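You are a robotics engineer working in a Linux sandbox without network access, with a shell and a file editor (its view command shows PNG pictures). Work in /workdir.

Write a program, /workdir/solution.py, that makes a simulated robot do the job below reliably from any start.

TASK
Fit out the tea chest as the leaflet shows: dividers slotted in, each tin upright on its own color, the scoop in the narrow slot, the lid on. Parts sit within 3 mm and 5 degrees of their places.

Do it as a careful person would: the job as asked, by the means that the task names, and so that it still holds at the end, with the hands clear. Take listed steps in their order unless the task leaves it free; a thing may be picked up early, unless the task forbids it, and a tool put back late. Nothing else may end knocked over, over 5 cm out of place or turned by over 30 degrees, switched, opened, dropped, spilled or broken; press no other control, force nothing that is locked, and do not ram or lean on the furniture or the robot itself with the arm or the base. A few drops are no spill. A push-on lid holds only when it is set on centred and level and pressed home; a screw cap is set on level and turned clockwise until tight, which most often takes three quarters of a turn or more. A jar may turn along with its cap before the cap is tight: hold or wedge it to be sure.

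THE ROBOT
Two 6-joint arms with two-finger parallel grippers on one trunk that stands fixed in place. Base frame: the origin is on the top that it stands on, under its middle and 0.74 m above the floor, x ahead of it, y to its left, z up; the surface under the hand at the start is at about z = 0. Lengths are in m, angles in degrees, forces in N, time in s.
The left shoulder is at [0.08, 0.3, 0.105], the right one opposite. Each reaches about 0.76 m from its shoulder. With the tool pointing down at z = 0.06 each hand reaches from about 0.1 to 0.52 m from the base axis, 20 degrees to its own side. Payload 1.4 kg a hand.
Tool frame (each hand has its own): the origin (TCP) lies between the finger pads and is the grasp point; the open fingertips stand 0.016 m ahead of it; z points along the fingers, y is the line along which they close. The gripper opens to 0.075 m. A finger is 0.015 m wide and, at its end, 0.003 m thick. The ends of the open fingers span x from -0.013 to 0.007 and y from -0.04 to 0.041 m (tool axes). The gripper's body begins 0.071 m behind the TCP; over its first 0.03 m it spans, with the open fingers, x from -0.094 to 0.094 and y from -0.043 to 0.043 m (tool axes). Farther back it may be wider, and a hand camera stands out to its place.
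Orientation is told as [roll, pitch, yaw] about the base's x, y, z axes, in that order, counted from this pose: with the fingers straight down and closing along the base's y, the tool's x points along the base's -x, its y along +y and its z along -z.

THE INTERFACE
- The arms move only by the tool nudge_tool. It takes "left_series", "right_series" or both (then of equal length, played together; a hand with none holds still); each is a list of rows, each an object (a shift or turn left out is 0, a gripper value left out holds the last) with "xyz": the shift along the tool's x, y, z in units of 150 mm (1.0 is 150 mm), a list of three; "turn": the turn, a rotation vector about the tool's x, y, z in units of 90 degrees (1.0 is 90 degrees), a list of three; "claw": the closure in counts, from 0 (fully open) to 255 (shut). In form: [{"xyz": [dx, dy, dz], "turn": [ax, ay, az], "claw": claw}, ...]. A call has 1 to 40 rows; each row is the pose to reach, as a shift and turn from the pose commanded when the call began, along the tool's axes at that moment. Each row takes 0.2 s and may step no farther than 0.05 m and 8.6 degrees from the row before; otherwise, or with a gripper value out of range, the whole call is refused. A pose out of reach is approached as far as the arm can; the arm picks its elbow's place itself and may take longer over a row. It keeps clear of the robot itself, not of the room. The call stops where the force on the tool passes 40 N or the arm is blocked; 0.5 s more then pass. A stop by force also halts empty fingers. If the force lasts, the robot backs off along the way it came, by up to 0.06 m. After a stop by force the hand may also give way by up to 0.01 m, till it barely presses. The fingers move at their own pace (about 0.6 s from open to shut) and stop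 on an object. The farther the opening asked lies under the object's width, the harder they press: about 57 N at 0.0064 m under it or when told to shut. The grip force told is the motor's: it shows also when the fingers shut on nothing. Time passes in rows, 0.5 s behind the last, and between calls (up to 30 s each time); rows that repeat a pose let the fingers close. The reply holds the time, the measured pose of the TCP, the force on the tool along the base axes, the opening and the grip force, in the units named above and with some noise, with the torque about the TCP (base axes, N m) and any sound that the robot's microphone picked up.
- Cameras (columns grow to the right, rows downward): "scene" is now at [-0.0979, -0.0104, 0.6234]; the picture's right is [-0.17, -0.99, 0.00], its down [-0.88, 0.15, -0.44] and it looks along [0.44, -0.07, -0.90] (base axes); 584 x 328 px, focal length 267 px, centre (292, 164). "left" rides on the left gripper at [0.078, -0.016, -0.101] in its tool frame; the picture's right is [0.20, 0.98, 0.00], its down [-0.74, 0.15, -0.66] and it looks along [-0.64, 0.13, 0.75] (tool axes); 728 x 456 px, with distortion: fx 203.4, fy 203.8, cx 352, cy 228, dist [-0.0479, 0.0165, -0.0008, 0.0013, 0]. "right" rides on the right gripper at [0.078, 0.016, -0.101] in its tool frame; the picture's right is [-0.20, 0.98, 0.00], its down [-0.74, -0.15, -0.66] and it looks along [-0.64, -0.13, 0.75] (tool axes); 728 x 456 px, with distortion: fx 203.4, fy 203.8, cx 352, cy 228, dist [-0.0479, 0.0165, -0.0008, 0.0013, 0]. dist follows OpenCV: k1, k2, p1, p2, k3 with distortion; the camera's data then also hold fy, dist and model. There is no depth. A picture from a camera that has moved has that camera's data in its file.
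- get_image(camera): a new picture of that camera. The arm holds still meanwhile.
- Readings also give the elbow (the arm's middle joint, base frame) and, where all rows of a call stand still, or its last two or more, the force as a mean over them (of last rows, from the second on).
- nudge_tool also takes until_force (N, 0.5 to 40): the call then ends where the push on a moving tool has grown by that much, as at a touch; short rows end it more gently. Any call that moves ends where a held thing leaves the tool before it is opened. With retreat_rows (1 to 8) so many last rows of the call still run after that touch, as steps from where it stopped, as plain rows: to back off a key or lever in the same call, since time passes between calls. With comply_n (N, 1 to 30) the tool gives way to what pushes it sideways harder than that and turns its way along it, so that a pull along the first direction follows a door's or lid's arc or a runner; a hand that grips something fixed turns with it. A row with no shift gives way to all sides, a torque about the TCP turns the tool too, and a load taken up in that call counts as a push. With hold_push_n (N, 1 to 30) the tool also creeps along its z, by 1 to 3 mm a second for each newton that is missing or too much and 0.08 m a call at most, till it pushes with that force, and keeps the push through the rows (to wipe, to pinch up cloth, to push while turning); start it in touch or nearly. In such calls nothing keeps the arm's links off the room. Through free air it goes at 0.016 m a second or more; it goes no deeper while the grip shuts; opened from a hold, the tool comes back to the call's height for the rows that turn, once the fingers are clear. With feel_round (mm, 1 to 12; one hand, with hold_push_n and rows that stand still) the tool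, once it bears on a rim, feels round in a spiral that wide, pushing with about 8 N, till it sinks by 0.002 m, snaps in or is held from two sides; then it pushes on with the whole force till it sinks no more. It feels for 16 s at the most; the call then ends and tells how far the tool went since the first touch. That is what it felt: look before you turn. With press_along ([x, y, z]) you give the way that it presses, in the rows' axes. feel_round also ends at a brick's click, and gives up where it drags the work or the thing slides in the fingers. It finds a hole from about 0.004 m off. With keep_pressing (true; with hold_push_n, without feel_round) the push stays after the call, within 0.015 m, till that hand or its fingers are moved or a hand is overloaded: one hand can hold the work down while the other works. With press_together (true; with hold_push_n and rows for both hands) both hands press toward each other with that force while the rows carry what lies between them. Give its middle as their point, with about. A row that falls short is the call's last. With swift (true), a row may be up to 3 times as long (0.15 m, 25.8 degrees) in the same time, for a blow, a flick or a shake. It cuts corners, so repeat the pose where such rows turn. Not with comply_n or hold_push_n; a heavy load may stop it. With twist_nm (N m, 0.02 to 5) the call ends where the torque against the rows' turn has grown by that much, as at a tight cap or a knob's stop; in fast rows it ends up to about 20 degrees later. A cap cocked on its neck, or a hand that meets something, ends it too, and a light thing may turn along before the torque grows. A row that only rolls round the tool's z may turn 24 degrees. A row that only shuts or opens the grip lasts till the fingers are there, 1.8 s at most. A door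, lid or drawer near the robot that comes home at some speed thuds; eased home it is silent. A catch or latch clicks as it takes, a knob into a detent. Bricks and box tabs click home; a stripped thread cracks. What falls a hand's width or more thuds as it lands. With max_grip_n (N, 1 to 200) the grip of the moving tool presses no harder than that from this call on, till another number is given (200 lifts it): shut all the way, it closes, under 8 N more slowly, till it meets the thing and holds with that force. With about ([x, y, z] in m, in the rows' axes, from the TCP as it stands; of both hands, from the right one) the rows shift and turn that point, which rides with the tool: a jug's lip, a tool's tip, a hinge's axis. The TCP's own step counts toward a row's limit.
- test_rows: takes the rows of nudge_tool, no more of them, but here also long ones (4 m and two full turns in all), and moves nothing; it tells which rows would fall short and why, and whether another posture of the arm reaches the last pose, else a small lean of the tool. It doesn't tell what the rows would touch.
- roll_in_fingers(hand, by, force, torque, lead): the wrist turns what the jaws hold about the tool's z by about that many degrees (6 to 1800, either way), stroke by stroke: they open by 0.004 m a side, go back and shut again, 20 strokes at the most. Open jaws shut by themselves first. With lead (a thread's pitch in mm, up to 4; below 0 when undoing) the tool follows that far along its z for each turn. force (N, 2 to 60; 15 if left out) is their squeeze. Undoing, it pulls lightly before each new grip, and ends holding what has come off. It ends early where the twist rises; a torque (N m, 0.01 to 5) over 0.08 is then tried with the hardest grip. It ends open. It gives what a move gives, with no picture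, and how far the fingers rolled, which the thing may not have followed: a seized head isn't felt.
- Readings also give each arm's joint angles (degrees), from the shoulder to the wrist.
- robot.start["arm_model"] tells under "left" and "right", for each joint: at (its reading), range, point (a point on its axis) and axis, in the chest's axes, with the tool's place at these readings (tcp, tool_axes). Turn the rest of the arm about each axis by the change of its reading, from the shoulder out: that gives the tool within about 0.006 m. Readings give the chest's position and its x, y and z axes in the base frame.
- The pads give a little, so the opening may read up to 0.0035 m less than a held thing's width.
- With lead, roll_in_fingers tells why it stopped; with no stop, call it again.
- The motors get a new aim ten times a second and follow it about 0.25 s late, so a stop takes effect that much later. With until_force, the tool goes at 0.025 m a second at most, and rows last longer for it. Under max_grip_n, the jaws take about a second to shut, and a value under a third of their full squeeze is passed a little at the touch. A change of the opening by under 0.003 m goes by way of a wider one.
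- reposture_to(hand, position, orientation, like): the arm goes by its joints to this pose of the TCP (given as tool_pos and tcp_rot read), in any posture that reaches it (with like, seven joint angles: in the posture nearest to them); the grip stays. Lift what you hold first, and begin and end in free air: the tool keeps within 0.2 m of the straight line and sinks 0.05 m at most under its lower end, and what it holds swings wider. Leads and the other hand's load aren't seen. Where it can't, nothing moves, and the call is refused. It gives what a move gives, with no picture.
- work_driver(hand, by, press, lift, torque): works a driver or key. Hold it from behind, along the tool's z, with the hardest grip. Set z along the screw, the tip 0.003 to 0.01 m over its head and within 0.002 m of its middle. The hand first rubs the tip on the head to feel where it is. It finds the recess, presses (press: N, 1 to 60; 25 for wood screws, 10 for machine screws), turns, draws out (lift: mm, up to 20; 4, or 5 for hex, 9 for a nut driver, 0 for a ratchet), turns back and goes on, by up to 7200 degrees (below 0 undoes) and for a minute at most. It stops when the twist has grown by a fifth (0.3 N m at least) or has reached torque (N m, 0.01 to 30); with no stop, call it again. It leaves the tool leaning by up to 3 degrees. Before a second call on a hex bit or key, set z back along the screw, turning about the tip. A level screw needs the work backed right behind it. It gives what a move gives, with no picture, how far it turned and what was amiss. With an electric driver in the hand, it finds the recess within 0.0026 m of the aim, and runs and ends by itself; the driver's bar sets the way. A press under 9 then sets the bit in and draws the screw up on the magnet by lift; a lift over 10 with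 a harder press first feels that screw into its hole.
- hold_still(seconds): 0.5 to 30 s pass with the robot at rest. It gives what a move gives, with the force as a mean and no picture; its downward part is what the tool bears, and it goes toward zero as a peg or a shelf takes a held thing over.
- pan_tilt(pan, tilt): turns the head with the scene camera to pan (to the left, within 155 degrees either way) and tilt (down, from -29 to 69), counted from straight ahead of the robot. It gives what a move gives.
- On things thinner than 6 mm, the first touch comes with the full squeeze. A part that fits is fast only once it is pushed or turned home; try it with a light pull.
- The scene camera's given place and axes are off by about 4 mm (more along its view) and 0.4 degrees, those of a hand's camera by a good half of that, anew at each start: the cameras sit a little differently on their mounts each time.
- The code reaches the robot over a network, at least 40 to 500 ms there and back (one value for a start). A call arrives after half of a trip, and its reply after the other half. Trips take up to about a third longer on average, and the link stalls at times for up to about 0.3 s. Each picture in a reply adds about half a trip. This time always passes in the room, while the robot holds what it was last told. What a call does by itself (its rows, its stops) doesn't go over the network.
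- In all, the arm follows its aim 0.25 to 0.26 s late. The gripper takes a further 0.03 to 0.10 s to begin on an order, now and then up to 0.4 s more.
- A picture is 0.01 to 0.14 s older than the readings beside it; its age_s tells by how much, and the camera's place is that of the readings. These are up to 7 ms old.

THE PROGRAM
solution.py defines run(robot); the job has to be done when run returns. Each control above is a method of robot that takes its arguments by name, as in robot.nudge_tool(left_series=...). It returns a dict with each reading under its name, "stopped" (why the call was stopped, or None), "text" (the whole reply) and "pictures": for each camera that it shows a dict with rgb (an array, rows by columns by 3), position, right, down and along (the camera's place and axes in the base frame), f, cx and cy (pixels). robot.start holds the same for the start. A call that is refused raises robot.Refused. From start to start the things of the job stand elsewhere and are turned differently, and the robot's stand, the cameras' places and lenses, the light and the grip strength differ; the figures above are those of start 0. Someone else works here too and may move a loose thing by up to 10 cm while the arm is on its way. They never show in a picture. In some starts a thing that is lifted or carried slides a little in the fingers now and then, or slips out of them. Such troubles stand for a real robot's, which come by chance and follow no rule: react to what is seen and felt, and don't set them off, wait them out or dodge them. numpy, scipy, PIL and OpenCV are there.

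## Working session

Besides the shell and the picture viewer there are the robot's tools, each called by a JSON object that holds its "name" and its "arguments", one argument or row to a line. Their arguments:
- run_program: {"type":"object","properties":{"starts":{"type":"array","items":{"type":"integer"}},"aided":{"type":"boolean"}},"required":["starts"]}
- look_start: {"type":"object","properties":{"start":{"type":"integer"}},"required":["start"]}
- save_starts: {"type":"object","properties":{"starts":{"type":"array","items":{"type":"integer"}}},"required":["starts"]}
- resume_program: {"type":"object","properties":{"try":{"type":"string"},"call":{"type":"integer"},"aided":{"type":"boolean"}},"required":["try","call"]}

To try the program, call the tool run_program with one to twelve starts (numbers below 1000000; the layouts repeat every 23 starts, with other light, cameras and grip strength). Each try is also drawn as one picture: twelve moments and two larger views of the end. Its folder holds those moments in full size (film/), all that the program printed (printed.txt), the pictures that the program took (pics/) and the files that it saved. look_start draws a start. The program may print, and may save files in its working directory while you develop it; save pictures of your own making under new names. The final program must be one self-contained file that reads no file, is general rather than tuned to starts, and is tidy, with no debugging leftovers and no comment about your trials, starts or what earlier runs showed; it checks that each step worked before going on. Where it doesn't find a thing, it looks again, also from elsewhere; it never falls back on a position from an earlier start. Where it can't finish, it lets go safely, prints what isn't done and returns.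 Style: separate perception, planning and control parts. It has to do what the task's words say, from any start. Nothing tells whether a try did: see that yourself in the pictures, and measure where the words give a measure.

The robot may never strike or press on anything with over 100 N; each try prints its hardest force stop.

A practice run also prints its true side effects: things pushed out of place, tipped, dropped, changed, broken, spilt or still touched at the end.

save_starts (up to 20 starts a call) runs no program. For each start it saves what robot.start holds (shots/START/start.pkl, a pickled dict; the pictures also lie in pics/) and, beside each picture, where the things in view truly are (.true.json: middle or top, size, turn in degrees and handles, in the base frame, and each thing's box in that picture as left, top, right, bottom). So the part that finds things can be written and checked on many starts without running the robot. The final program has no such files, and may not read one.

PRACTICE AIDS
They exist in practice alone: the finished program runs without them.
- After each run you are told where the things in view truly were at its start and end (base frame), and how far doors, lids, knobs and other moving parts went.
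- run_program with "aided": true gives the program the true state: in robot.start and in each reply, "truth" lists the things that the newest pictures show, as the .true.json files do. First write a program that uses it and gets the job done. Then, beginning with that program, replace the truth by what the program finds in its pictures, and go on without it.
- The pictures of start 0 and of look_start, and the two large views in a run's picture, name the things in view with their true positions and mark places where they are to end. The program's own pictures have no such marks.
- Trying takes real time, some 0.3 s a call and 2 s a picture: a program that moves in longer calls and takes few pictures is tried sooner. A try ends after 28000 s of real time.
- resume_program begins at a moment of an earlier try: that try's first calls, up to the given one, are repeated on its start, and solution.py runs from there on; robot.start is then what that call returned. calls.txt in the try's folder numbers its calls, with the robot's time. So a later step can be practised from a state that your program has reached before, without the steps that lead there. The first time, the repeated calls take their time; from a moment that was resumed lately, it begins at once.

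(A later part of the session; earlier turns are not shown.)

```bash
cd /workdir; ls; ls dev | tr '\n' ' '; wc -l src/*.py; cat solution.py
```

```text
dev
pics
runs
shots
solution.py
src
start0
view
__pycache__ baseline_041.py bench.py bench_make.py cal.pkl cal.py cal2.py cal_chest.py cal_finger.py cal_scoop.py cal_tin.py cases.json chest.pkl col.py debug.py drops.pkl e1.py ed.py exp_div.py exp_drop.py exp_lid.py harness.py kin.py lib.py mask_r.npy mont.py ov.py p.sh pf.py plot.py probe.py scoop_views.py selfc.pkl selfc2.pkl sm.sh t1.py t10.py t11.py t12.py t13.py t14.py t15.py t16.py t17.py t18.py t19.py t2.py t20.py t21.py t22.py t22b.py t23.py t24.py t25.py t26.py t27.py t28.py t29.py t3.py t30.py t31.py t32.py t33.py t34.py t35.py t36.py t37.py t38.py t39.py t4.py t40.py t41.py t42.py t43.py t44.py t45.py t46.py t47.py t48.py t49.py t5.py t50.py t51.py t52.py t53.py t54.py t55.py t56.py t57.py t58.py t59.py t6.py t60.py t61.py t62.py t63.py t64.py t65.py t66.py t7.py t70.py t71.py t8.py t80.py t81.py t82.py t83.py t84.py t85.py t86.py t9.py tins.pkl tz.py v.py vis.py wrapper.py x1.py x2.py x3.py x4.py x5.py x6.py x7.py x8.py zoom.py    113 src/0_head.py
   360 src/1_parts.py
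   305 src/1b_things.py
   256 src/2_perception.py
   369 src/2b_eyes.py
   337 src/3_planning.py
   389 src/4_control.py
   338 src/5_job.py
  2467 total
import sys
sys.path.insert(0,'/workdir/dev')
import debug, exp_drop
def run(robot): debug.go(robot, exp_drop.collect)
```

```bash
cd /workdir/src; cat 0_head.py 1_parts.py
```

```text
"""Fits out the tea chest: dividers, tins, scoop and lid, in the leaflet's order.

The scene camera finds the things roughly.  Every grasp and every fit is then steered by a hand
camera, which measures the part and the chest in the same picture, so that the errors of the
arm's readings drop out.  Poses are 4 x 4 matrices in the base frame; lengths are in metres.
"""
from collections import namedtuple
from functools import cached_property

import cv2
import numpy as np
from scipy.spatial.transform import Rotation

# ======================================================================================
# Geometry
# ======================================================================================

X, Y, Z = np.eye(3)
DEG = np.pi / 180
TOOL_DOWN = np.diag([-1.0, 1.0, -1.0])


def pose(rotation=None, position=None):
    result = np.eye(4)
    if rotation is not None:
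        result[:3, :3] = rotation
    if position is not None:
        result[:3, 3] = position
    return result


def turn(vector):
    """Rotation matrix of a rotation vector."""
    return Rotation.from_rotvec(vector).as_matrix()


def turn_of(frame):
    """Rotation vector of a pose."""
    return Rotation.from_matrix(frame[:3, :3]).as_rotvec()


def upright(x=0.0, y=0.0, z=0.0, yaw=0.0):
    c, s = np.cos(yaw), np.sin(yaw)
    return np.array([[c, -s, 0, x], [s, c, 0, y], [0, 0, 1, z], [0, 0, 0, 1.0]])


def yaw_of(frame):
    return np.arctan2(frame[1, 0], frame[0, 0])


def lean_of(frame):
    """Angle between a pose's z axis and the vertical."""
    return np.arccos(np.clip(frame[2, 2], -1, 1))


def inverse(frame):
    return pose(frame[:3, :3].T, -frame[:3, :3].T @ frame[:3, 3])


def carry(frame, points):
    """Points given in a frame, expressed in that frame's parent."""
    return np.asarray(points) @ frame[:3, :3].T + frame[:3, 3]


def shifted(frame, offset):
    return pose(frame[:3, :3], frame[:3, 3] + offset)


def stood_up(frame, height):
    """The upright pose on the table that keeps a thing's point at that height in place."""
    return upright(*carry(frame, height * Z)[:2], 0, yaw_of(frame))


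def blend(start, end, share):
    """The pose that lies a share of the way from start to end."""
    rotation = start[:3, :3] @ turn(share * turn_of(inverse(start) @ end))
    return pose(rotation, start[:3, 3] + share * (end[:3, 3] - start[:3, 3]))


def gap_between(a, b):
    """Distance and angle between two poses."""
    return np.linalg.norm(a[:3, 3] - b[:3, 3]), np.linalg.norm(turn_of(inverse(a) @ b))


def stray(points, a, b):
    """How far apart sideways the points of a thing lie at two of its poses."""
    return np.linalg.norm((carry(a, points) - carry(b, points))[:, :2], axis=1).max()


def nearest_rotation(matrix):
    u, _, v = np.linalg.svd(matrix)
    return u @ v


def grid(xs, ys, zs):
    return np.stack(np.meshgrid(xs, ys, zs, indexing="ij"), -1).reshape(-1, 3).astype(float)


def circle(radius, z, count=48):
    angles = np.arange(count) * 2 * np.pi / count
    return np.stack([radius * np.cos(angles), radius * np.sin(angles), np.full(count, z)], 1)


def box(x0, x1, y0, y1, z0, z1):
    return np.sort([[x0, y0, z0], [x1, y1, z1]], 0)


def corners(solid):
    return grid(*solid.T)


def ramp(values, low, high):
    return np.clip((values - low) / (high - low), 0, 1)

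# ======================================================================================
# What the things look like.  Each has its origin in the middle of its foot.
# ======================================================================================

FLOOR, LEDGE, RIM = 0.008, 0.039, 0.046      # heights in the chest
PITCH, CELLS_Y, SLOT_Y = 0.057, 0.022, -0.0587
TIN_RADIUS, TIN_TOP, TIN_HEIGHT = 0.0235, 0.0219, 0.060      # the top's radius is that of its colour
TIN_BAND = (0.0048, 0.0445)      # a tin's side shows its colour between these heights
LYING = pose(turn(np.pi / 2 * Y), [-TIN_HEIGHT / 2, 0, TIN_RADIUS])      # a fallen tin, with its cap toward x
DIVIDER_HEIGHT, DIVIDER_HALF = 0.038, 0.0025
REST_PITCH, REST_TOP = 0.036, 0.008
LID_TOP, KNOB_TOP, KNOB_RADIUS = 0.0415, 0.064, 0.011
HANDLE_HALF, HANDLE_TOP, BOWL = 0.0065, 0.017, 0.019      # the scoop's bowl begins at that x

# The leaflet's cells, as (column, row), in the order of its steps.
CELLS = {"blue": (1, 1), "green": (0, 1), "red": (-1, 1),
         "black": (1, -1), "purple": (0, -1), "yellow": (-1, -1)}

# Mixes of red, green and blue (relative to the table) in which a thing stands out.  Those of the
# colours are zero or less for the table, for steel and for white.
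PALE = np.array([1, 1, 1]) / 3
TINTS = {"red": np.array([0.9, -0.5, -0.4]), "green": np.array([-0.85, 1.0, -0.2]),
         "blue": np.array([-0.9, 0.0, 0.66]), "yellow": np.array([0.4, 0.4, -0.8]),
         "purple": np.array([0.2, -1.0, 0.68]), "black": -PALE,
         "scoop": np.array([1.0, 0.1, -1.1])}
IN_SHADOW = 0.6      # leniency for edges that a shadow can turn from light to dark


def cell_centre(colour):
    column, row = CELLS[colour]
    return np.array([column * PITCH, CELLS_Y + row * PITCH / 2])


def line(start, end, side, tint=PALE, leniency=0.0, spacing=0.004):
    """Samples of a straight edge, one row each: place, direction, the side on which the tint is
    stronger, the tint, and how much any other change of colour counts as well."""
    start, end = np.array(start, float), np.array(end, float)
    length = np.linalg.norm(end - start)
    along = (end - start) / length
    count = int(length / spacing) + 1
    trim = min(0.0015, length / 3)
    steps = np.linspace(trim, length - trim, count) if count > 1 else np.array([length / 2])
    rest = np.tile(np.r_[along, side, tint, leniency], (count, 1))
    return np.hstack([start + steps[:, None] * along, rest])


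def rectangle(x, y, z, half_x, half_y, tint=PALE, leniency=0.0):
    """A level outline whose inside has more of the tint."""
    return np.vstack(
        [line([x - half_x, y + s * half_y, z], [x + half_x, y + s * half_y, z], -s * Y, tint, leniency)
         for s in (-1, 1)] +
        [line([x + s * half_x, y - half_y, z], [x + s * half_x, y + half_y, z], -s * X, tint, leniency)
         for s in (-1, 1)])


def loop(points, tint, side=None, spacing=0.003):
    """A level, closed curve that has more of the tint inside, or on the given side."""
    points = np.vstack([points, points[:1]])
    ends = np.r_[0, np.cumsum(np.linalg.norm(np.diff(points, axis=0), axis=1))]
    marks = np.linspace(0, ends[-1], round(ends[-1] / spacing), endpoint=False)
    places = np.column_stack([np.interp(marks, ends, column) for column in points.T])
    along = np.roll(places, -1, 0) - np.roll(places, 1, 0)
    along /= np.linalg.norm(along, axis=1, keepdims=True)
    sides = np.cross(Z, along) if side is None else np.tile(side, (len(places), 1))
    return np.hstack([places, along, sides, np.tile(np.r_[tint, 0], (len(places), 1))])


def oval(x0, x1, half_y, z, corner):
    """Points round a level rectangle with round corners."""
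    rim = carry(upright(yaw=np.pi / 32), circle(corner, z, 32))
    rim[:, 0] += np.where(rim[:, 0] > 0, x1 - corner, x0 + corner)
    rim[:, 1] += np.where(rim[:, 1] > 0, half_y - corner, corner - half_y)
    return rim


def rounded_block(x0, x1, half_y, height, corner, bevels):
    """Points on a block with round corners and softened lower and upper edges."""
    rims = []
    for angle in np.linspace(0, np.pi / 2, 4):
        for bevel, face, way in zip(bevels, (0, height), (1, -1)):
            inset, rise = bevel * (1 - np.sin(angle)), bevel * (1 - np.cos(angle))
            rims.append(oval(x0 + inset, x1 - inset, half_y - inset, face + way * rise, corner - inset))
    return np.vstack(rims)


class Shape:
    """A thing's look: fixed edges, rounded lumps (points, tint) whose outlines depend on the
    view, and the boxes that hide its edges.  Lumps of steel have no tint."""

    def __init__(self, edges=(), lumps=(), solids=()):
        self.edges = np.vstack([np.zeros((0, 13)), *edges])
        self.lumps = list(lumps)
        self.solids = np.array(solids).reshape(-1, 2, 3)

    def moved(self, frame):
        """The same shape set into another by a pose that turns it by quarter turns only."""
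        edges = self.edges.copy()
        edges[:, :3] = carry(frame, edges[:, :3])
        edges[:, 3:6] = edges[:, 3:6] @ frame[:3, :3].T
        edges[:, 6:9] = edges[:, 6:9] @ frame[:3, :3].T
        return Shape([edges], [(carry(frame, points), tint) for points, tint in self.lumps],
                     [np.sort(carry(frame, solid), 0) for solid in self.solids])

    def __add__(self, other):
        return Shape([self.edges, other.edges], self.lumps + other.lumps,
                     [*self.solids, *other.solids])


def chest_shape(filled=()):
    """The chest; the patches of the filled cells are covered."""
    inner, back, front, groove = 0.0832, 0.0767, -0.0327, 0.003
    lip_x, lip_y, slot_half = 0.0899, 0.0834, 0.018
    top = RIM - 0.0004
    edges = [rectangle(0, 0, top, lip_x, lip_y),
             rectangle(0, 0, LEDGE, 0.095, 0.0885, -PALE),
             rectangle(0, 0, 0, 0.095, 0.0885, -PALE),
             rectangle(0, SLOT_Y, top, inner, slot_half, -PALE)]
    for colour in CELLS:
        if colour not in filled:
            edges += [rectangle(*cell_centre(colour), FLOOR, 0.0222, 0.0222),
                      rectangle(*cell_centre(colour), FLOOR, 0.0195, 0.0195, -PALE)]
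    walls = [(s * X, s * inner * X, Y, [front, CELLS_Y, back]) for s in (-1, 1)]
    walls += [(s * Y, y * Y, X, [-inner, -PITCH / 2, PITCH / 2, inner])
              for s, y in ((1, back), (-1, front))]
    for out, face, along, stops in walls:
        for i, (a, b) in enumerate(zip(stops, stops[1:])):
            a, b = a + groove * (i > 0), b - groove * (i < len(stops) - 2)
            edges.append(line(face + a * along + top * Z, face + b * along + top * Z, out))
        for stop in stops[1:-1]:
            for s in (-1, 1):
                mouth = face + (stop + s * groove) * along + top * Z
                edges += [line(mouth, mouth + 0.004 * out, s * along),
                          line(mouth, mouth - 0.033 * Z, s * along)]
    solids = [box(-0.095, 0.095, -0.0885, 0.0885, 0, FLOOR),
              box(-lip_x, lip_x, back, lip_y, 0, top),
              box(-lip_x, lip_x, SLOT_Y + slot_half, front, 0, top),
              box(-lip_x, lip_x, -lip_y, SLOT_Y - slot_half, 0, top)]
    for s in (-1, 1):
        solids += [box(s * inner, s * lip_x, -lip_y, lip_y, 0, top),
                   box(s * lip_x, s * 0.095, -0.0885, 0.0885, 0, LEDGE),
                   box(-0.095, 0.095, s * lip_y, s * 0.0885, 0, LEDGE)]
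    return Shape(edges, solids=solids)


def divider_shape(half_length, top_notches=(), bottom_notches=()):
    """On top, a darker strip of end grain shows at each end and beside each notch."""
    half, top, notch, grain = DIVIDER_HALF, DIVIDER_HEIGHT, 0.0029, 0.00125

    def pieces(notches):
        stops = [-half_length] + [x + s * notch for x in notches for s in (-1, 1)] + [half_length]
        return list(zip(stops[::2], stops[1::2]))

    def across(x, side):
        return line([x, -half, top], [x, half, top], side * X, PALE, IN_SHADOW, 0.002)

    edges, solids = [], [box(-half_length, half_length, -half, half, top / 2 - 0.001, top / 2 + 0.001)]
    for a, b in pieces(top_notches):
        edges += [line([a, s * half, top], [b, s * half, top], -s * Y, PALE, IN_SHADOW, 0.002) for s in (-1, 1)]
        edges += [across(x + s * inset, s) for x, s in ((a, 1), (b, -1)) for inset in (0, grain)]
        solids.append(box(a, b, -half, half, top / 2, top))
    for a, b in pieces(bottom_notches):
        edges += [line([a, s * half, 0], [b, s * half, 0], Z, leniency=1) for s in (-1, 1)]
        solids.append(box(a, b, -half, half, 0, top / 2))
    for x in bottom_notches:
        edges += [across(x + s * (notch + inset), s * side) for s in (-1, 1) for inset, side in ((0, -1), (grain, 1))]
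    return Shape(edges, solids=solids)


def rest_shape():
    edges = [rectangle(0, 0, z, 0.055, 0.05, -PALE, IN_SHADOW) for z in (0.001, REST_TOP - 0.001)]
    return Shape(edges, solids=[box(-0.055, 0.055, -0.05, 0.05, 0, REST_TOP - 0.001)])


def tin_shape(colour):
    """The colour shows on top, and between the steel of the cap and that of the foot."""
    rings = [(TIN_TOP, TIN_HEIGHT, None), (0.0234, TIN_BAND[1], -Z), (0.0233, TIN_BAND[0], Z)]
    core = [box(-x, x, -y, y, 0, TIN_HEIGHT + 0.0003) for x, y, _ in circle(TIN_RADIUS + 0.0002, 0, 32)[1:8]]
    return Shape([loop(circle(radius, z, 96), TINTS[colour], side) for radius, z, side in rings], solids=core)


def fallen_tin_shape(colour):
    rims = [circle(TIN_RADIUS, z) for z in (0, *TIN_BAND, TIN_HEIGHT)]
    drums = zip(map(np.vstack, zip(rims, rims[1:])), (None, TINTS[colour], None))
    return (tin_shape(colour) + Shape(lumps=drums)).moved(LYING)


def scoop_shape():
    tint = TINTS["scoop"]
    handle = rounded_block(-0.075, BOWL + 0.004, HANDLE_HALF, HANDLE_TOP, 0.0035, (0.003, 0.0007))
    bowl = rounded_block(BOWL, 0.075, 0.015, 0.018, 0.0125, (0.0085, 0.0003))
    return Shape([loop(oval(BOWL + 0.0026, 0.0726, 0.0125, 0.0184, 0.011), -PALE)], [(handle, tint), (bowl, tint)])


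def lid_shape():
    edges = [rectangle(0, 0, LID_TOP, 0.0713, 0.0648),
             rectangle(0, 0, 0.04, 0.095, 0.0885, leniency=1),
             rectangle(0, 0, 0, 0.095, 0.0885, -PALE)]
    return Shape(edges, solids=[box(-0.095, 0.095, -0.0885, 0.0885, 0, 0.04)])


# A pattern lists likenesses, each with a weight and the spots where it is expected.


def moved_pattern(pattern, frame):
    return [(name, weight, carry(frame, spots)) for name, weight, spots in pattern]


def frame_spots(half_x, half_y, z, count=9):
    xs, ys = np.linspace(-half_x, half_x, count), np.linspace(-half_y, half_y, count)
    return np.vstack([grid(xs, [-half_y, half_y], [z]), grid([-half_x, half_x], ys[1:-1], [z])])


def chest_pattern(filled=()):
    pattern = [("bright", 0.6, frame_spots(0.087, 0.081, RIM)),
               ("bright", 0.2, grid(np.linspace(-0.07, 0.07, 8), [-0.0367], [RIM])),
               ("bright", -0.6, frame_spots(0.094, 0.088, LEDGE + 0.002)),
               ("bright", -0.2, grid(np.linspace(-0.07, 0.07, 8), [SLOT_Y], [RIM]))]
    for colour in CELLS:
        spots = circle(0.016, FLOOR + TIN_HEIGHT * (colour in filled), 8)
        pattern.append((colour, 0.17, spots + np.r_[cell_centre(colour), 0]))
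    return pattern


def divider_pattern(rows, foot):
    """Dividers that stand side by side at a height, each given by its half length and its y."""
    top = foot + DIVIDER_HEIGHT
    tops = np.vstack([grid(np.arange(0.004 - half, half, 0.009), [y], [top]) for half, y in rows])
    ends = np.vstack([grid([-half - 0.014, -half - 0.007, half + 0.007, half + 0.014], [y], [top])
                      for half, y in rows])
    return [("bright", 1.3, tops), ("bright", -1.0, np.vstack([tops + 0.008 * Y, tops - 0.008 * Y])),
            ("bright", -0.3, ends), ("maple", 0.2, tops)]


def rest_pattern(rows):
    plate = grid(np.linspace(-0.048, 0.048, 6), [-0.046, -0.018, 0.018, 0.046], [REST_TOP])
    if rows:
        return divider_pattern(rows, REST_TOP) + [("walnut", 0.3, plate)]
    return [("walnut", 1.0, plate), ("walnut", -1.0, frame_spots(0.064, 0.059, REST_TOP))]


def tin_pattern(colour):
    """A tin's top: a white label between two segments of its colour."""
    label = grid(np.linspace(-0.013, 0.013, 5), [-0.002, 0.002], [TIN_HEIGHT])
    segments = np.vstack([grid([-0.009, 0, 0.009], [-0.014, 0.014], [TIN_HEIGHT]),
                          grid([0], [-0.018, 0.018], [TIN_HEIGHT])])
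    contrast = {"black": 0.7, "yellow": 0.1}.get(colour, 0.3)
    return [("bright", contrast, label), ("bright", -contrast, segments), (colour, 1.1 - contrast, segments),
            (colour, -0.3, label), (colour, -0.4, circle(0.03, TIN_HEIGHT, 12))]


def fallen_tin_pattern(colour):
    """Two rings of its colour, between which the label may or may not show."""
    def on_top(heights):
        return carry(LYING, np.vstack([circle(TIN_RADIUS, z, 16)[6:11] for z in heights]))

    return [(colour, 0.9, on_top([0.008, 0.04])), (colour, 0.2, on_top([0.018, 0.03])),
            (colour, -0.3, on_top([0.053])), (colour, -0.6, frame_spots(0.042, 0.036, TIN_RADIUS, 5))]


def scoop_pattern():
    handle, bowl = np.arange(-0.07, 0.012, 0.008), np.arange(0.028, 0.07, 0.008)
    flanks = grid(handle, [-0.015, 0.015], [0.008])
    around = np.vstack([grid(bowl, [-0.025, 0.025], [0.008]), grid([-0.085, 0.085], [-0.004, 0, 0.004], [0.008])])
    return [("warm", 0.9, grid(handle, [-0.002, 0.002], [0.012])), ("warm", -0.9, flanks),
            ("warm", 0.55, grid(bowl, [-0.011, 0, 0.011], [0.012])), ("warm", -0.55, around),
            ("table", 0.25, grid(handle, [-0.025, 0.025], [0]))]


def lid_pattern():
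    inlay, border = frame_spots(0.066, 0.0595, LID_TOP), frame_spots(0.077, 0.0705, LID_TOP)
    return [("bright", 0.6, inlay), ("bright", -0.6, border), ("maple", 0.2, inlay), ("walnut", 0.3, border),
            ("walnut", 0.2, frame_spots(0.089, 0.0825, 0.04))]


def leaflet_pattern():
    def on_sheet(ys, zs):
        spots = grid([0], ys, zs)
        return spots + 0.5 * spots[:, 2:] * X

    across, up = np.linspace(-0.18, 0.18, 12), np.linspace(0.02, 0.16, 6)
    return [("white", 0.4, on_sheet(across, [0.012])), ("white", -0.4, grid([-0.012], across, [0])),
            ("white", 0.6, on_sheet([-0.2, -0.19, 0.19, 0.2], up)),
            ("white", -0.6, on_sheet([-0.232, -0.222, 0.222, 0.232], up))]


# A finger's section at several depths along the tool: (z, thickness, least x, greatest x).
FINGER = [(0.016, 0.003, -0.008, 0.007), (-0.010, 0.0078, -0.027, 0.008),
          (-0.050, 0.024, -0.062, 0.009), (-0.072, 0.025, -0.094, 0.009)]
HAND_BODY = box(-0.094, 0.012, -0.047, 0.047, -0.105, -0.065)
HAND_MOTOR = box(-0.078, -0.010, -0.034, 0.034, -0.20, -0.105)
HAND_CAMERA = box(0.062, 0.100, -0.036, 0.036, -0.125, -0.088)


def finger_pieces(opening):
    """The corner points of the convex pieces of both fingers, in the tool frame."""
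    pieces = []
    for side in (-1, 1):
        sections = [grid([x0, x1], [side * opening / 2, side * (opening / 2 + thick)], [z])
                    for z, thick, x0, x1 in FINGER]
        pieces += [np.vstack(pair) for pair in zip(sections, sections[1:])]
    return pieces


def finger_shape(side):
    """The outline of the open fingers as the camera of that hand sees it."""
    lines = [([-0.0432, 0.0376, -0.046], [-0.0076, 0.0376, 0.016], Y),
             ([-0.0424, -0.0374, -0.0362], [-0.0069, -0.0374, 0.012], -Y),
             ([-0.002, 0.0277, -0.0706], [-0.002, 0.0013, -0.0706], -Z)]
    for s in (-1, 1):
        lines += [([0.007, s * 0.0424, -0.009], [0.007, s * 0.0604, -0.053], -s * Y),
                  ([0.007, s * 0.04, 0.0098], [0.007, s * 0.04285, -0.006], -s * Y)]
    mirror = np.array([1, -side, 1])
    return Shape([line(mirror * a, mirror * b, mirror * dark, -PALE, spacing=0.002) for a, b, dark in lines])


def finger_surface():
    """Points on the shut fingers from the tips back, and the way that each goes as they open."""
    depths = [0.016, 0.012, 0.008, 0.004, 0, -0.005, -0.01, -0.016, -0.023, -0.031, -0.04, -0.05, -0.06]
    table = np.array(FINGER[::-1])
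    points = []
    for z in depths:
        thick, x0, x1 = (np.interp(z, table[:, 0], column) for column in table.T[1:])
        points.append(grid(np.linspace(x0, x1, 4), [-thick, -1e-6, 1e-6, thick], [z]))
    return np.vstack(points), np.sign(np.vstack(points) * Y) / 2


FINGER_POINTS, FINGER_WAYS = finger_surface()


def finger_points(opening):
    """Points on the fingers at one opening, or at each of several."""
    return FINGER_POINTS + np.multiply.outer(opening, FINGER_WAYS)


def hull_points(solid, spacing):
    """Points on the faces of a box."""
    points = grid(*[np.linspace(a, b, int(np.ceil((b - a) / spacing)) + 1) for a, b in solid.T])
    return points[np.isclose(points[:, None], solid).any((1, 2))]


HAND_POINTS = np.vstack([hull_points(solid, 0.04) for solid in (HAND_BODY, HAND_MOTOR, HAND_CAMERA)])
ARM_RADIUS = 0.035


def block(solid, rounding=0.0):
    """A box with rounded upright edges, as middle, half sizes and that radius."""
    return np.r_[solid.mean(0), np.ptp(solid, axis=0) / 2, rounding]


def post(radius, z0, z1):
    return block(box(-radius, radius, -radius, radius, z0, z1), radius)


TRUNK = [(upright(), np.array([post(0.025, 0, 0.7), post(0.045, 0, 0.05)]))] + [
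    (upright(0.06, y), np.array([post(0.042, 0, 0.14), block(box(-0.036, 0.036, -0.1, 0.1, -0.01, 0.004))]))
    for y in (-0.3, 0.3)]
# The robot keeps a hand out of these boxes round its arms' feet, and its fingers that far from the upper arm.
KEEP_OUT = [(upright(0.06, y), np.array([block(box(-0.044, 0.044, -0.108, 0.108, -0.01, 0.053))])) for y in (-0.3, 0.3)]
KEEP_OFF = 0.049
```

```bash
cd /workdir/src; cat 1b_things.py
```

```text
# ======================================================================================
# The things of the job
# ======================================================================================


class Thing:
    """Something on the table.  What stands in it (parts with their seats) moves along with it.

    A search for its pattern tries the given yaws.  From one score on the thing is likely to be there,
    and from another, to which its edges add, it is sure to be.  A fit of its shape in a new place
    needs enough support, and is checked against its lookalike poses.  A slim thing doesn't tell its
    own distance and lean well.  One that is astray needn't stand on the table: it is sought in each
    of its stances, which are poses over a spot of the table.
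    """

    yaws, likely, sure, errors = np.radians(range(0, 360, 4)), 0.85, 1.27, (0.0005, 0.3 * DEG)
    turns, lookalikes, stances, enough, slim, astray = (0,), [], [], 0.55, False, False
    name = colour = shape = pattern = blocks = landmarks = None

    def __init__(self):
        self.pose = None
        self.contents = {}
        self.measured = None      # where a hand's camera last found it
        self.refuted = []      # places where it was sought in vain since then

    @property
    def top(self):
        return (self.blocks[:, 2] + self.blocks[:, 5]).max()

    def move_to(self, frame):
        self.pose = frame
        for part, seat in self.contents.items():
            part.pose = None if frame is None else frame @ seat @ part.offset
            part.measured = part.measured if frame is None else part.pose

    def pattern_at(self, stance):
        return moved_pattern(self.pattern, stance)

    def alike(self, frame):
        """Of the poses that look like the given one, the one turned most like the thing's."""
        return max((frame @ upright(yaw=yaw) for yaw in self.turns), key=lambda f: f[:3, 0] @ self.pose[:3, 0])

    def bodies(self, frame):
        """Points on each of the thing's blocks."""
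        return [carry(frame, row[:3] + (np.vstack([circle(row[6], z, 12) for z in (-row[5], 0, row[5])]) if row[6]
                                        else hull_points(np.array([-row[3:6], row[3:6]]), 0.02)))
                for row in self.blocks]

    def outline(self, frame):
        return np.vstack(self.bodies(frame))


class Chest(Thing):
    name, errors, enough = "chest", (0.0006, 0.25 * DEG, 0.0006, 0.15 * DEG), 0.45
    blocks = np.array([block(solid) for solid in chest_shape().solids])

    @property
    def tins(self):
        return [part for part in self.contents if isinstance(part, Tin)]

    @property
    def shape(self):
        return sum((part.shape.moved(seat) for part, seat in self.contents.items() if isinstance(part, Divider)),
                   chest_shape([tin.colour for tin in self.tins]))

    @property
    def landmarks(self):
        """The tops of its tins, which can be picked out from much farther off than its own edges."""
        tops = [loop(carry(self.contents[tin] @ tin.offset, circle(TIN_TOP, TIN_HEIGHT)), TINTS[tin.colour])
                for tin in self.tins]
        return Shape(tops) if len(tops) > 1 else None

    @property
    def walls(self):
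        """The boxes that hide what goes into it."""
        return np.vstack([self.shape.solids] + [tin.shape.moved(tin.seat).solids for tin in self.tins])

    @property
    def pattern(self):
        return chest_pattern([tin.colour for tin in self.tins])

    @property
    def sure(self):
        return 1.2 - 0.03 * len(self.tins)


class Rest(Thing):
    name, yaws, errors = "divider rest", np.radians(range(0, 360, 2)), (0.001, 0.5 * DEG)
    sure, enough = 1.2, 0.45
    landmarks = Shape(lumps=[(corners(box(-0.055, 0.055, -0.05, 0.05, 0.0005, REST_TOP - 0.0005)), -PALE)])
    blocks = np.array([block(box(-0.055, 0.055, -0.05, 0.05, 0, REST_TOP))]
                      + [block(box(s * 0.032, s * 0.05, -0.045, 0.045, 0, 0.02)) for s in (-1, 1)])

    @property
    def shape(self):
        return sum((part.shape.moved(seat) for part, seat in self.contents.items()), rest_shape())

    @property
    def lookalikes(self):
        """It looks much the same when turned about the middle of what stands in it."""
        rows = [seat[1, 3] for seat in self.contents.values()]
        return [upright(0, min(rows) + max(rows), 0, np.pi)] if rows else []

    @property
    def pattern(self):
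        return rest_pattern([(part.half_length, seat[1, 3]) for part, seat in self.contents.items()])


class Leaflet(Thing):
    name, yaws, pattern = "leaflet", np.radians(range(-12, 13, 3)), leaflet_pattern()
    blocks = np.array([block(box(0.5 * z, 0.19, -0.21, 0.21, z, z + 0.03)) for z in np.arange(0, 0.26, 0.03)])


class Part(Thing):
    """A thing that goes into the chest, where it sinks by its depth into its seat.

    It looks the same after each of its turns.  The fingers come to it open by a margin more than
    its width.  Play is how well it must be lined up to go in.
    Give is how far it may slide in the fingers (shifts and turns in the tool's axes), and trust
    the weight of each new look at it there.  Leeway is how far it may lie from its seat (in its
    own axes), and tolerance how far it is left lying, which grows so that it isn't set anew for ever.
    """

    turns, depth, rise, relay_cost = (0, np.pi), RIM - FLOOR, 0.045, 2.5
    jitter, trust, tolerance = 0.8, 0.0, 0.002
    give = np.array([0.004, 0.00005, 0.004, 0.05 * DEG, 5 * DEG, 0.05 * DEG])
    leeway = np.array([0.002, 0.002, 0.0002, 0.2 * DEG, 0.2 * DEG, 2 * DEG])
    seat = width = margin = play = None
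    grips = grip_costs = ()
    offset = upright()      # from its seat in the chest or the rest, as measured last
    tries = 0      # how often it has been set into the chest; for the lid, since the chest was measured
    fallen = None      # stands in for it while it is astray

    def is_home(self):
        distance, angle = gap_between(self.offset, upright())
        return distance < self.tolerance + 0.0002 * self.tries and angle < 3 * DEG

    def width_at(self, grip):
        return self.width

    def drop(self, frame):
        """Notes that it has gone astray near a pose."""
        self.astray = bool(self.stances)
        self.pose = self.measured = stood_up(frame, 0)

    def add_grips(self, x, z, yaws, tilts):
        """Tool poses with their costs.  The middle of the fingers' last 16 mm is at (x, 0, z);
        the hand's camera is toward the yaw, and the hand leans that way by the tilt."""
        self.grips = np.array([*self.grips, *(
            upright(x, 0, z, yaw * DEG) @ pose(turn(tilt * DEG * Y) @ np.diag([1.0, -1, -1]))
            @ pose(position=-0.008 * Z) for yaw in yaws for tilt in tilts)])
        self.grip_costs += tuple((tilt / (24 if tilt > 0 else 16)) ** 2 for _ in yaws for tilt in tilts)


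class Divider(Part):
    width, margin, play = 2 * DIVIDER_HALF, 0.023, 0.002
    jitter, tolerance, relay_cost, enough = 0.3, 0.0025, 12, 0.4
    errors, lookalikes = (0.003, 5 * DEG), [upright(y=y) for y in (-0.0035, 0.0035)]
    leeway = np.array([0.002, 0.001, 0.0001, DEG, 0.05 * DEG, DEG])

    def __init__(self, name, half_length, grip_x, seat, **notches):
        super().__init__()
        self.name, self.half_length, self.seat = name, half_length, seat
        self.shape, self.pattern = divider_shape(half_length, **notches), divider_pattern([(half_length, 0)], 0)
        self.blocks = np.array([block(box(-half_length, half_length, -DIVIDER_HALF, DIVIDER_HALF,
                                          0, DIVIDER_HEIGHT))])
        self.add_grips(grip_x, DIVIDER_HEIGHT - 0.016, [0], range(-24, 37, 6))


class Tin(Part):
    width, margin, play, trust = 2 * TIN_RADIUS, 0.021, 0.0013, 0.5
    turns, yaws, errors = tuple(np.radians(range(0, 360, 15))), np.radians(range(0, 180, 15)), (0.001, DEG)
    blocks = np.array([post(TIN_RADIUS, 0, TIN_HEIGHT)])
    upper_part = np.vstack([circle(TIN_RADIUS, z, 16) for z in (0.035, TIN_HEIGHT)])

    def __init__(self, colour):
        super().__init__()
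        self.name, self.colour, self.seat = colour + " tin", colour, upright(*cell_centre(colour), FLOOR)
        self.shape, self.pattern = tin_shape(colour), tin_pattern(colour)
        self.sure = {"black": 1.27, "yellow": 1.2}.get(colour, 1.1)
        self.add_grips(0, TIN_HEIGHT - 0.009, [0], range(-12, 49, 6))

    def drop(self, frame):
        self.fallen = FallenTin(self)
        self.fallen.drop(frame)


def tipped(height, slope):
    """The pose of a fallen tin with its middle at a height and its cap raised by so many degrees."""
    return pose(turn(-slope * DEG * Y), height * Z) @ upright(z=-TIN_RADIUS)


class FallenTin(Part):
    """A tin that may lie in any way; its frame is that of one on its side.  It is taken near its cap,
    so that the hand can stand it up.  Where there is no room for that, it is first laid down in the
    open, and for that it may be taken anywhere, even by its ends."""

    width, margin, turns, enough, astray = Tin.width, 0.012, (0,), 0.6, True
    yaws, lookalikes = np.radians(range(0, 360, 15)), [upright(sum(TIN_BAND) - TIN_HEIGHT, yaw=np.pi)]
    stances = ([tipped(TIN_RADIUS, 0)] + [tipped(z, slope) for z in (0.03, 0.076) for slope in (-90, 90)]
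               + [tipped(0.06, slope) for slope in (-60, -40, -20, 0, 20, 40, 60)] + [tipped(0.085, 0)])
    blocks = np.array([block(box(-TIN_HEIGHT / 2, TIN_HEIGHT / 2, -TIN_RADIUS, TIN_RADIUS, 0, 2 * TIN_RADIUS))])

    def __init__(self, tin):
        super().__init__()
        self.name, self.tin, self.colour, self.pose = "fallen " + tin.name, tin, tin.colour, tin.pose
        self.shape, self.pattern = fallen_tin_shape(tin.colour), fallen_tin_pattern(tin.colour)
        self.add_grips(0, TIN_HEIGHT - 0.009, range(0, 360, 30), [-12, 9, 30])
        self.grips = LYING @ self.grips
        self.add_grips(0.019, TIN_RADIUS + 0.001, [0], [39, 42, 45])
        self.add_grips(0.019, TIN_RADIUS + 0.001, [180], [-39, -36, -33])
        self.add_grips(-0.012, TIN_RADIUS + 0.001, [0], [-36])
        self.add_grips(-0.012, TIN_RADIUS + 0.001, [180], [42])
        self.add_grips(0, TIN_RADIUS + 0.003, [0, 90, 180, 270], [-30, -15, 0, 15, 30, 45])

    def width_at(self, grip):
        return TIN_HEIGHT if abs(grip[0, 1]) > 0.9 else Tin.width

    def pattern_at(self, stance):
        return self.tin.pattern_at(stance @ LYING) if stance[2, 0] > 0.99 else super().pattern_at(stance)

    def alike(self, frame):
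        axis, side = frame[:3, 0], np.cross(self.pose[:3, 2], frame[:3, 0])
        rotation = nearest_rotation(np.column_stack([axis, side, np.cross(axis, side)]))
        return pose(rotation, carry(frame, TIN_RADIUS * Z)) @ upright(z=-TIN_RADIUS)


class Scoop(Part):
    name, shape, pattern, likely = "scoop", scoop_shape(), scoop_pattern(), 0.91
    width, margin, play, slim = 2 * HANDLE_HALF, 0.023, 0.002, True
    turns, seat, errors, rise = (0,), upright(0, SLOT_Y, FLOOR), (0.002, 3 * DEG), 0.072
    blocks = np.array([block(box(-0.075, BOWL, -HANDLE_HALF, HANDLE_HALF, 0, HANDLE_TOP)),
                       block(box(BOWL, 0.075, -0.015, 0.015, 0, 0.018))])

    def __init__(self):
        super().__init__()
        self.add_grips(0, 0.0155, [0, 180], range(-12, 31, 6))


class Lid(Part):
    name, shape, pattern, likely, sure = "lid", lid_shape(), lid_pattern(), 0.95, 1.4
    width, margin = 2 * KNOB_RADIUS, 0.028
    stances = ([upright(z=z) for z in (0, 0.022, 0.044, 0.066)]
               + [pose(turn(14 * DEG * axis), 0.028 * Z) for axis in circle(1, 0, 8)])
    yaws, seat, depth = np.radians(range(0, 180, 4)), upright(0, 0, LEDGE), FLOOR + TIN_HEIGHT - LEDGE
    lookalikes, relay_cost = [upright(yaw=np.pi / 2)], 6
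    give = np.array([0.003, 0.001, 0.003, 2 * DEG, 3 * DEG, 3 * DEG])
    blocks = np.array([block(box(-0.095, 0.095, -0.0885, 0.0885, 0, LID_TOP)), post(KNOB_RADIUS, LID_TOP, KNOB_TOP)])

    def __init__(self):
        super().__init__()
        self.add_grips(0, KNOB_TOP - 0.009, range(0, 180, 30), range(-8, 33, 8))

    def is_home(self):
        """A lid whose sides all lie below the top of the lip is held in place by it."""
        x, y, z = self.offset[:3, 3]
        return z + 0.09 * lean_of(self.offset) < 0.0035 and np.hypot(x, y) < 0.007


class Workplace:
    """All things, as far as their places are known."""

    def __init__(self):
        self.chest, self.rest, self.leaflets = Chest(), Rest(), []
        self.dividers = [Divider("long divider", 0.086, 0, upright(0, CELLS_Y, FLOOR),
                                 top_notches=(-PITCH / 2, PITCH / 2))]
        self.dividers += [Divider(f"{order} short divider", 0.0575, -0.02,
                                  upright(s * PITCH / 2, CELLS_Y, FLOOR, np.pi / 2), bottom_notches=(0,))
                          for order, s in (("first", -1), ("second", 1))]
        self.rest.contents = {part: upright(0, (1 - i) * REST_PITCH, REST_TOP)
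                              for i, part in enumerate(self.dividers)}
        self.tins = [Tin(colour) for colour in CELLS]
        self.scoop, self.lid = Scoop(), Lid()
        self.parts = self.dividers + self.tins + [self.scoop, self.lid]
        self.left_end = 0.0      # the y up to which the job's own things have been found

    @property
    def things(self):
        return [self.chest, self.rest, *self.leaflets, *(part.fallen or part for part in self.parts)]

    def others(self, skip=None):
        """The things whose places are known."""
        return [thing for thing in self.things if thing is not skip and thing.pose is not None]

    def obstacles(self, skip=None):
        """Things count where they are known to be, or else where they were measured last."""
        places = [(thing.measured if thing.pose is None else thing.pose, thing.blocks)
                  for thing in self.things if thing is not skip]
        return [(frame, blocks) for frame, blocks in places if frame is not None]

    def settle(self, fallen):
        """Gives a fallen tin up if it turns out to stand on the table or in its own cell, and tells so."""
        tin, frame = fallen.tin, fallen.pose @ LYING
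        offset = inverse(self.chest.pose @ tin.seat) @ frame
        if lean_of(frame) < 9 * DEG and np.linalg.norm(offset[:3, 3]) < 0.012:
            self.chest.contents[tin], tin.fallen = tin.seat, None
            self.chest.move_to(self.chest.pose)
        elif lean_of(frame) < 9 * DEG and frame[2, 3] < 0.012 and distance_to(self.obstacles(fallen), frame[:3, 3]) > 0.012:
            tin.pose, tin.measured, tin.fallen = stood_up(frame, TIN_HEIGHT), frame, None
        return tin.fallen is None

    def holder(self, part):
        """The chest or the rest that a part stands in, else the part itself."""
        return next((thing for thing in (self.chest, self.rest) if part in thing.contents), part)
```

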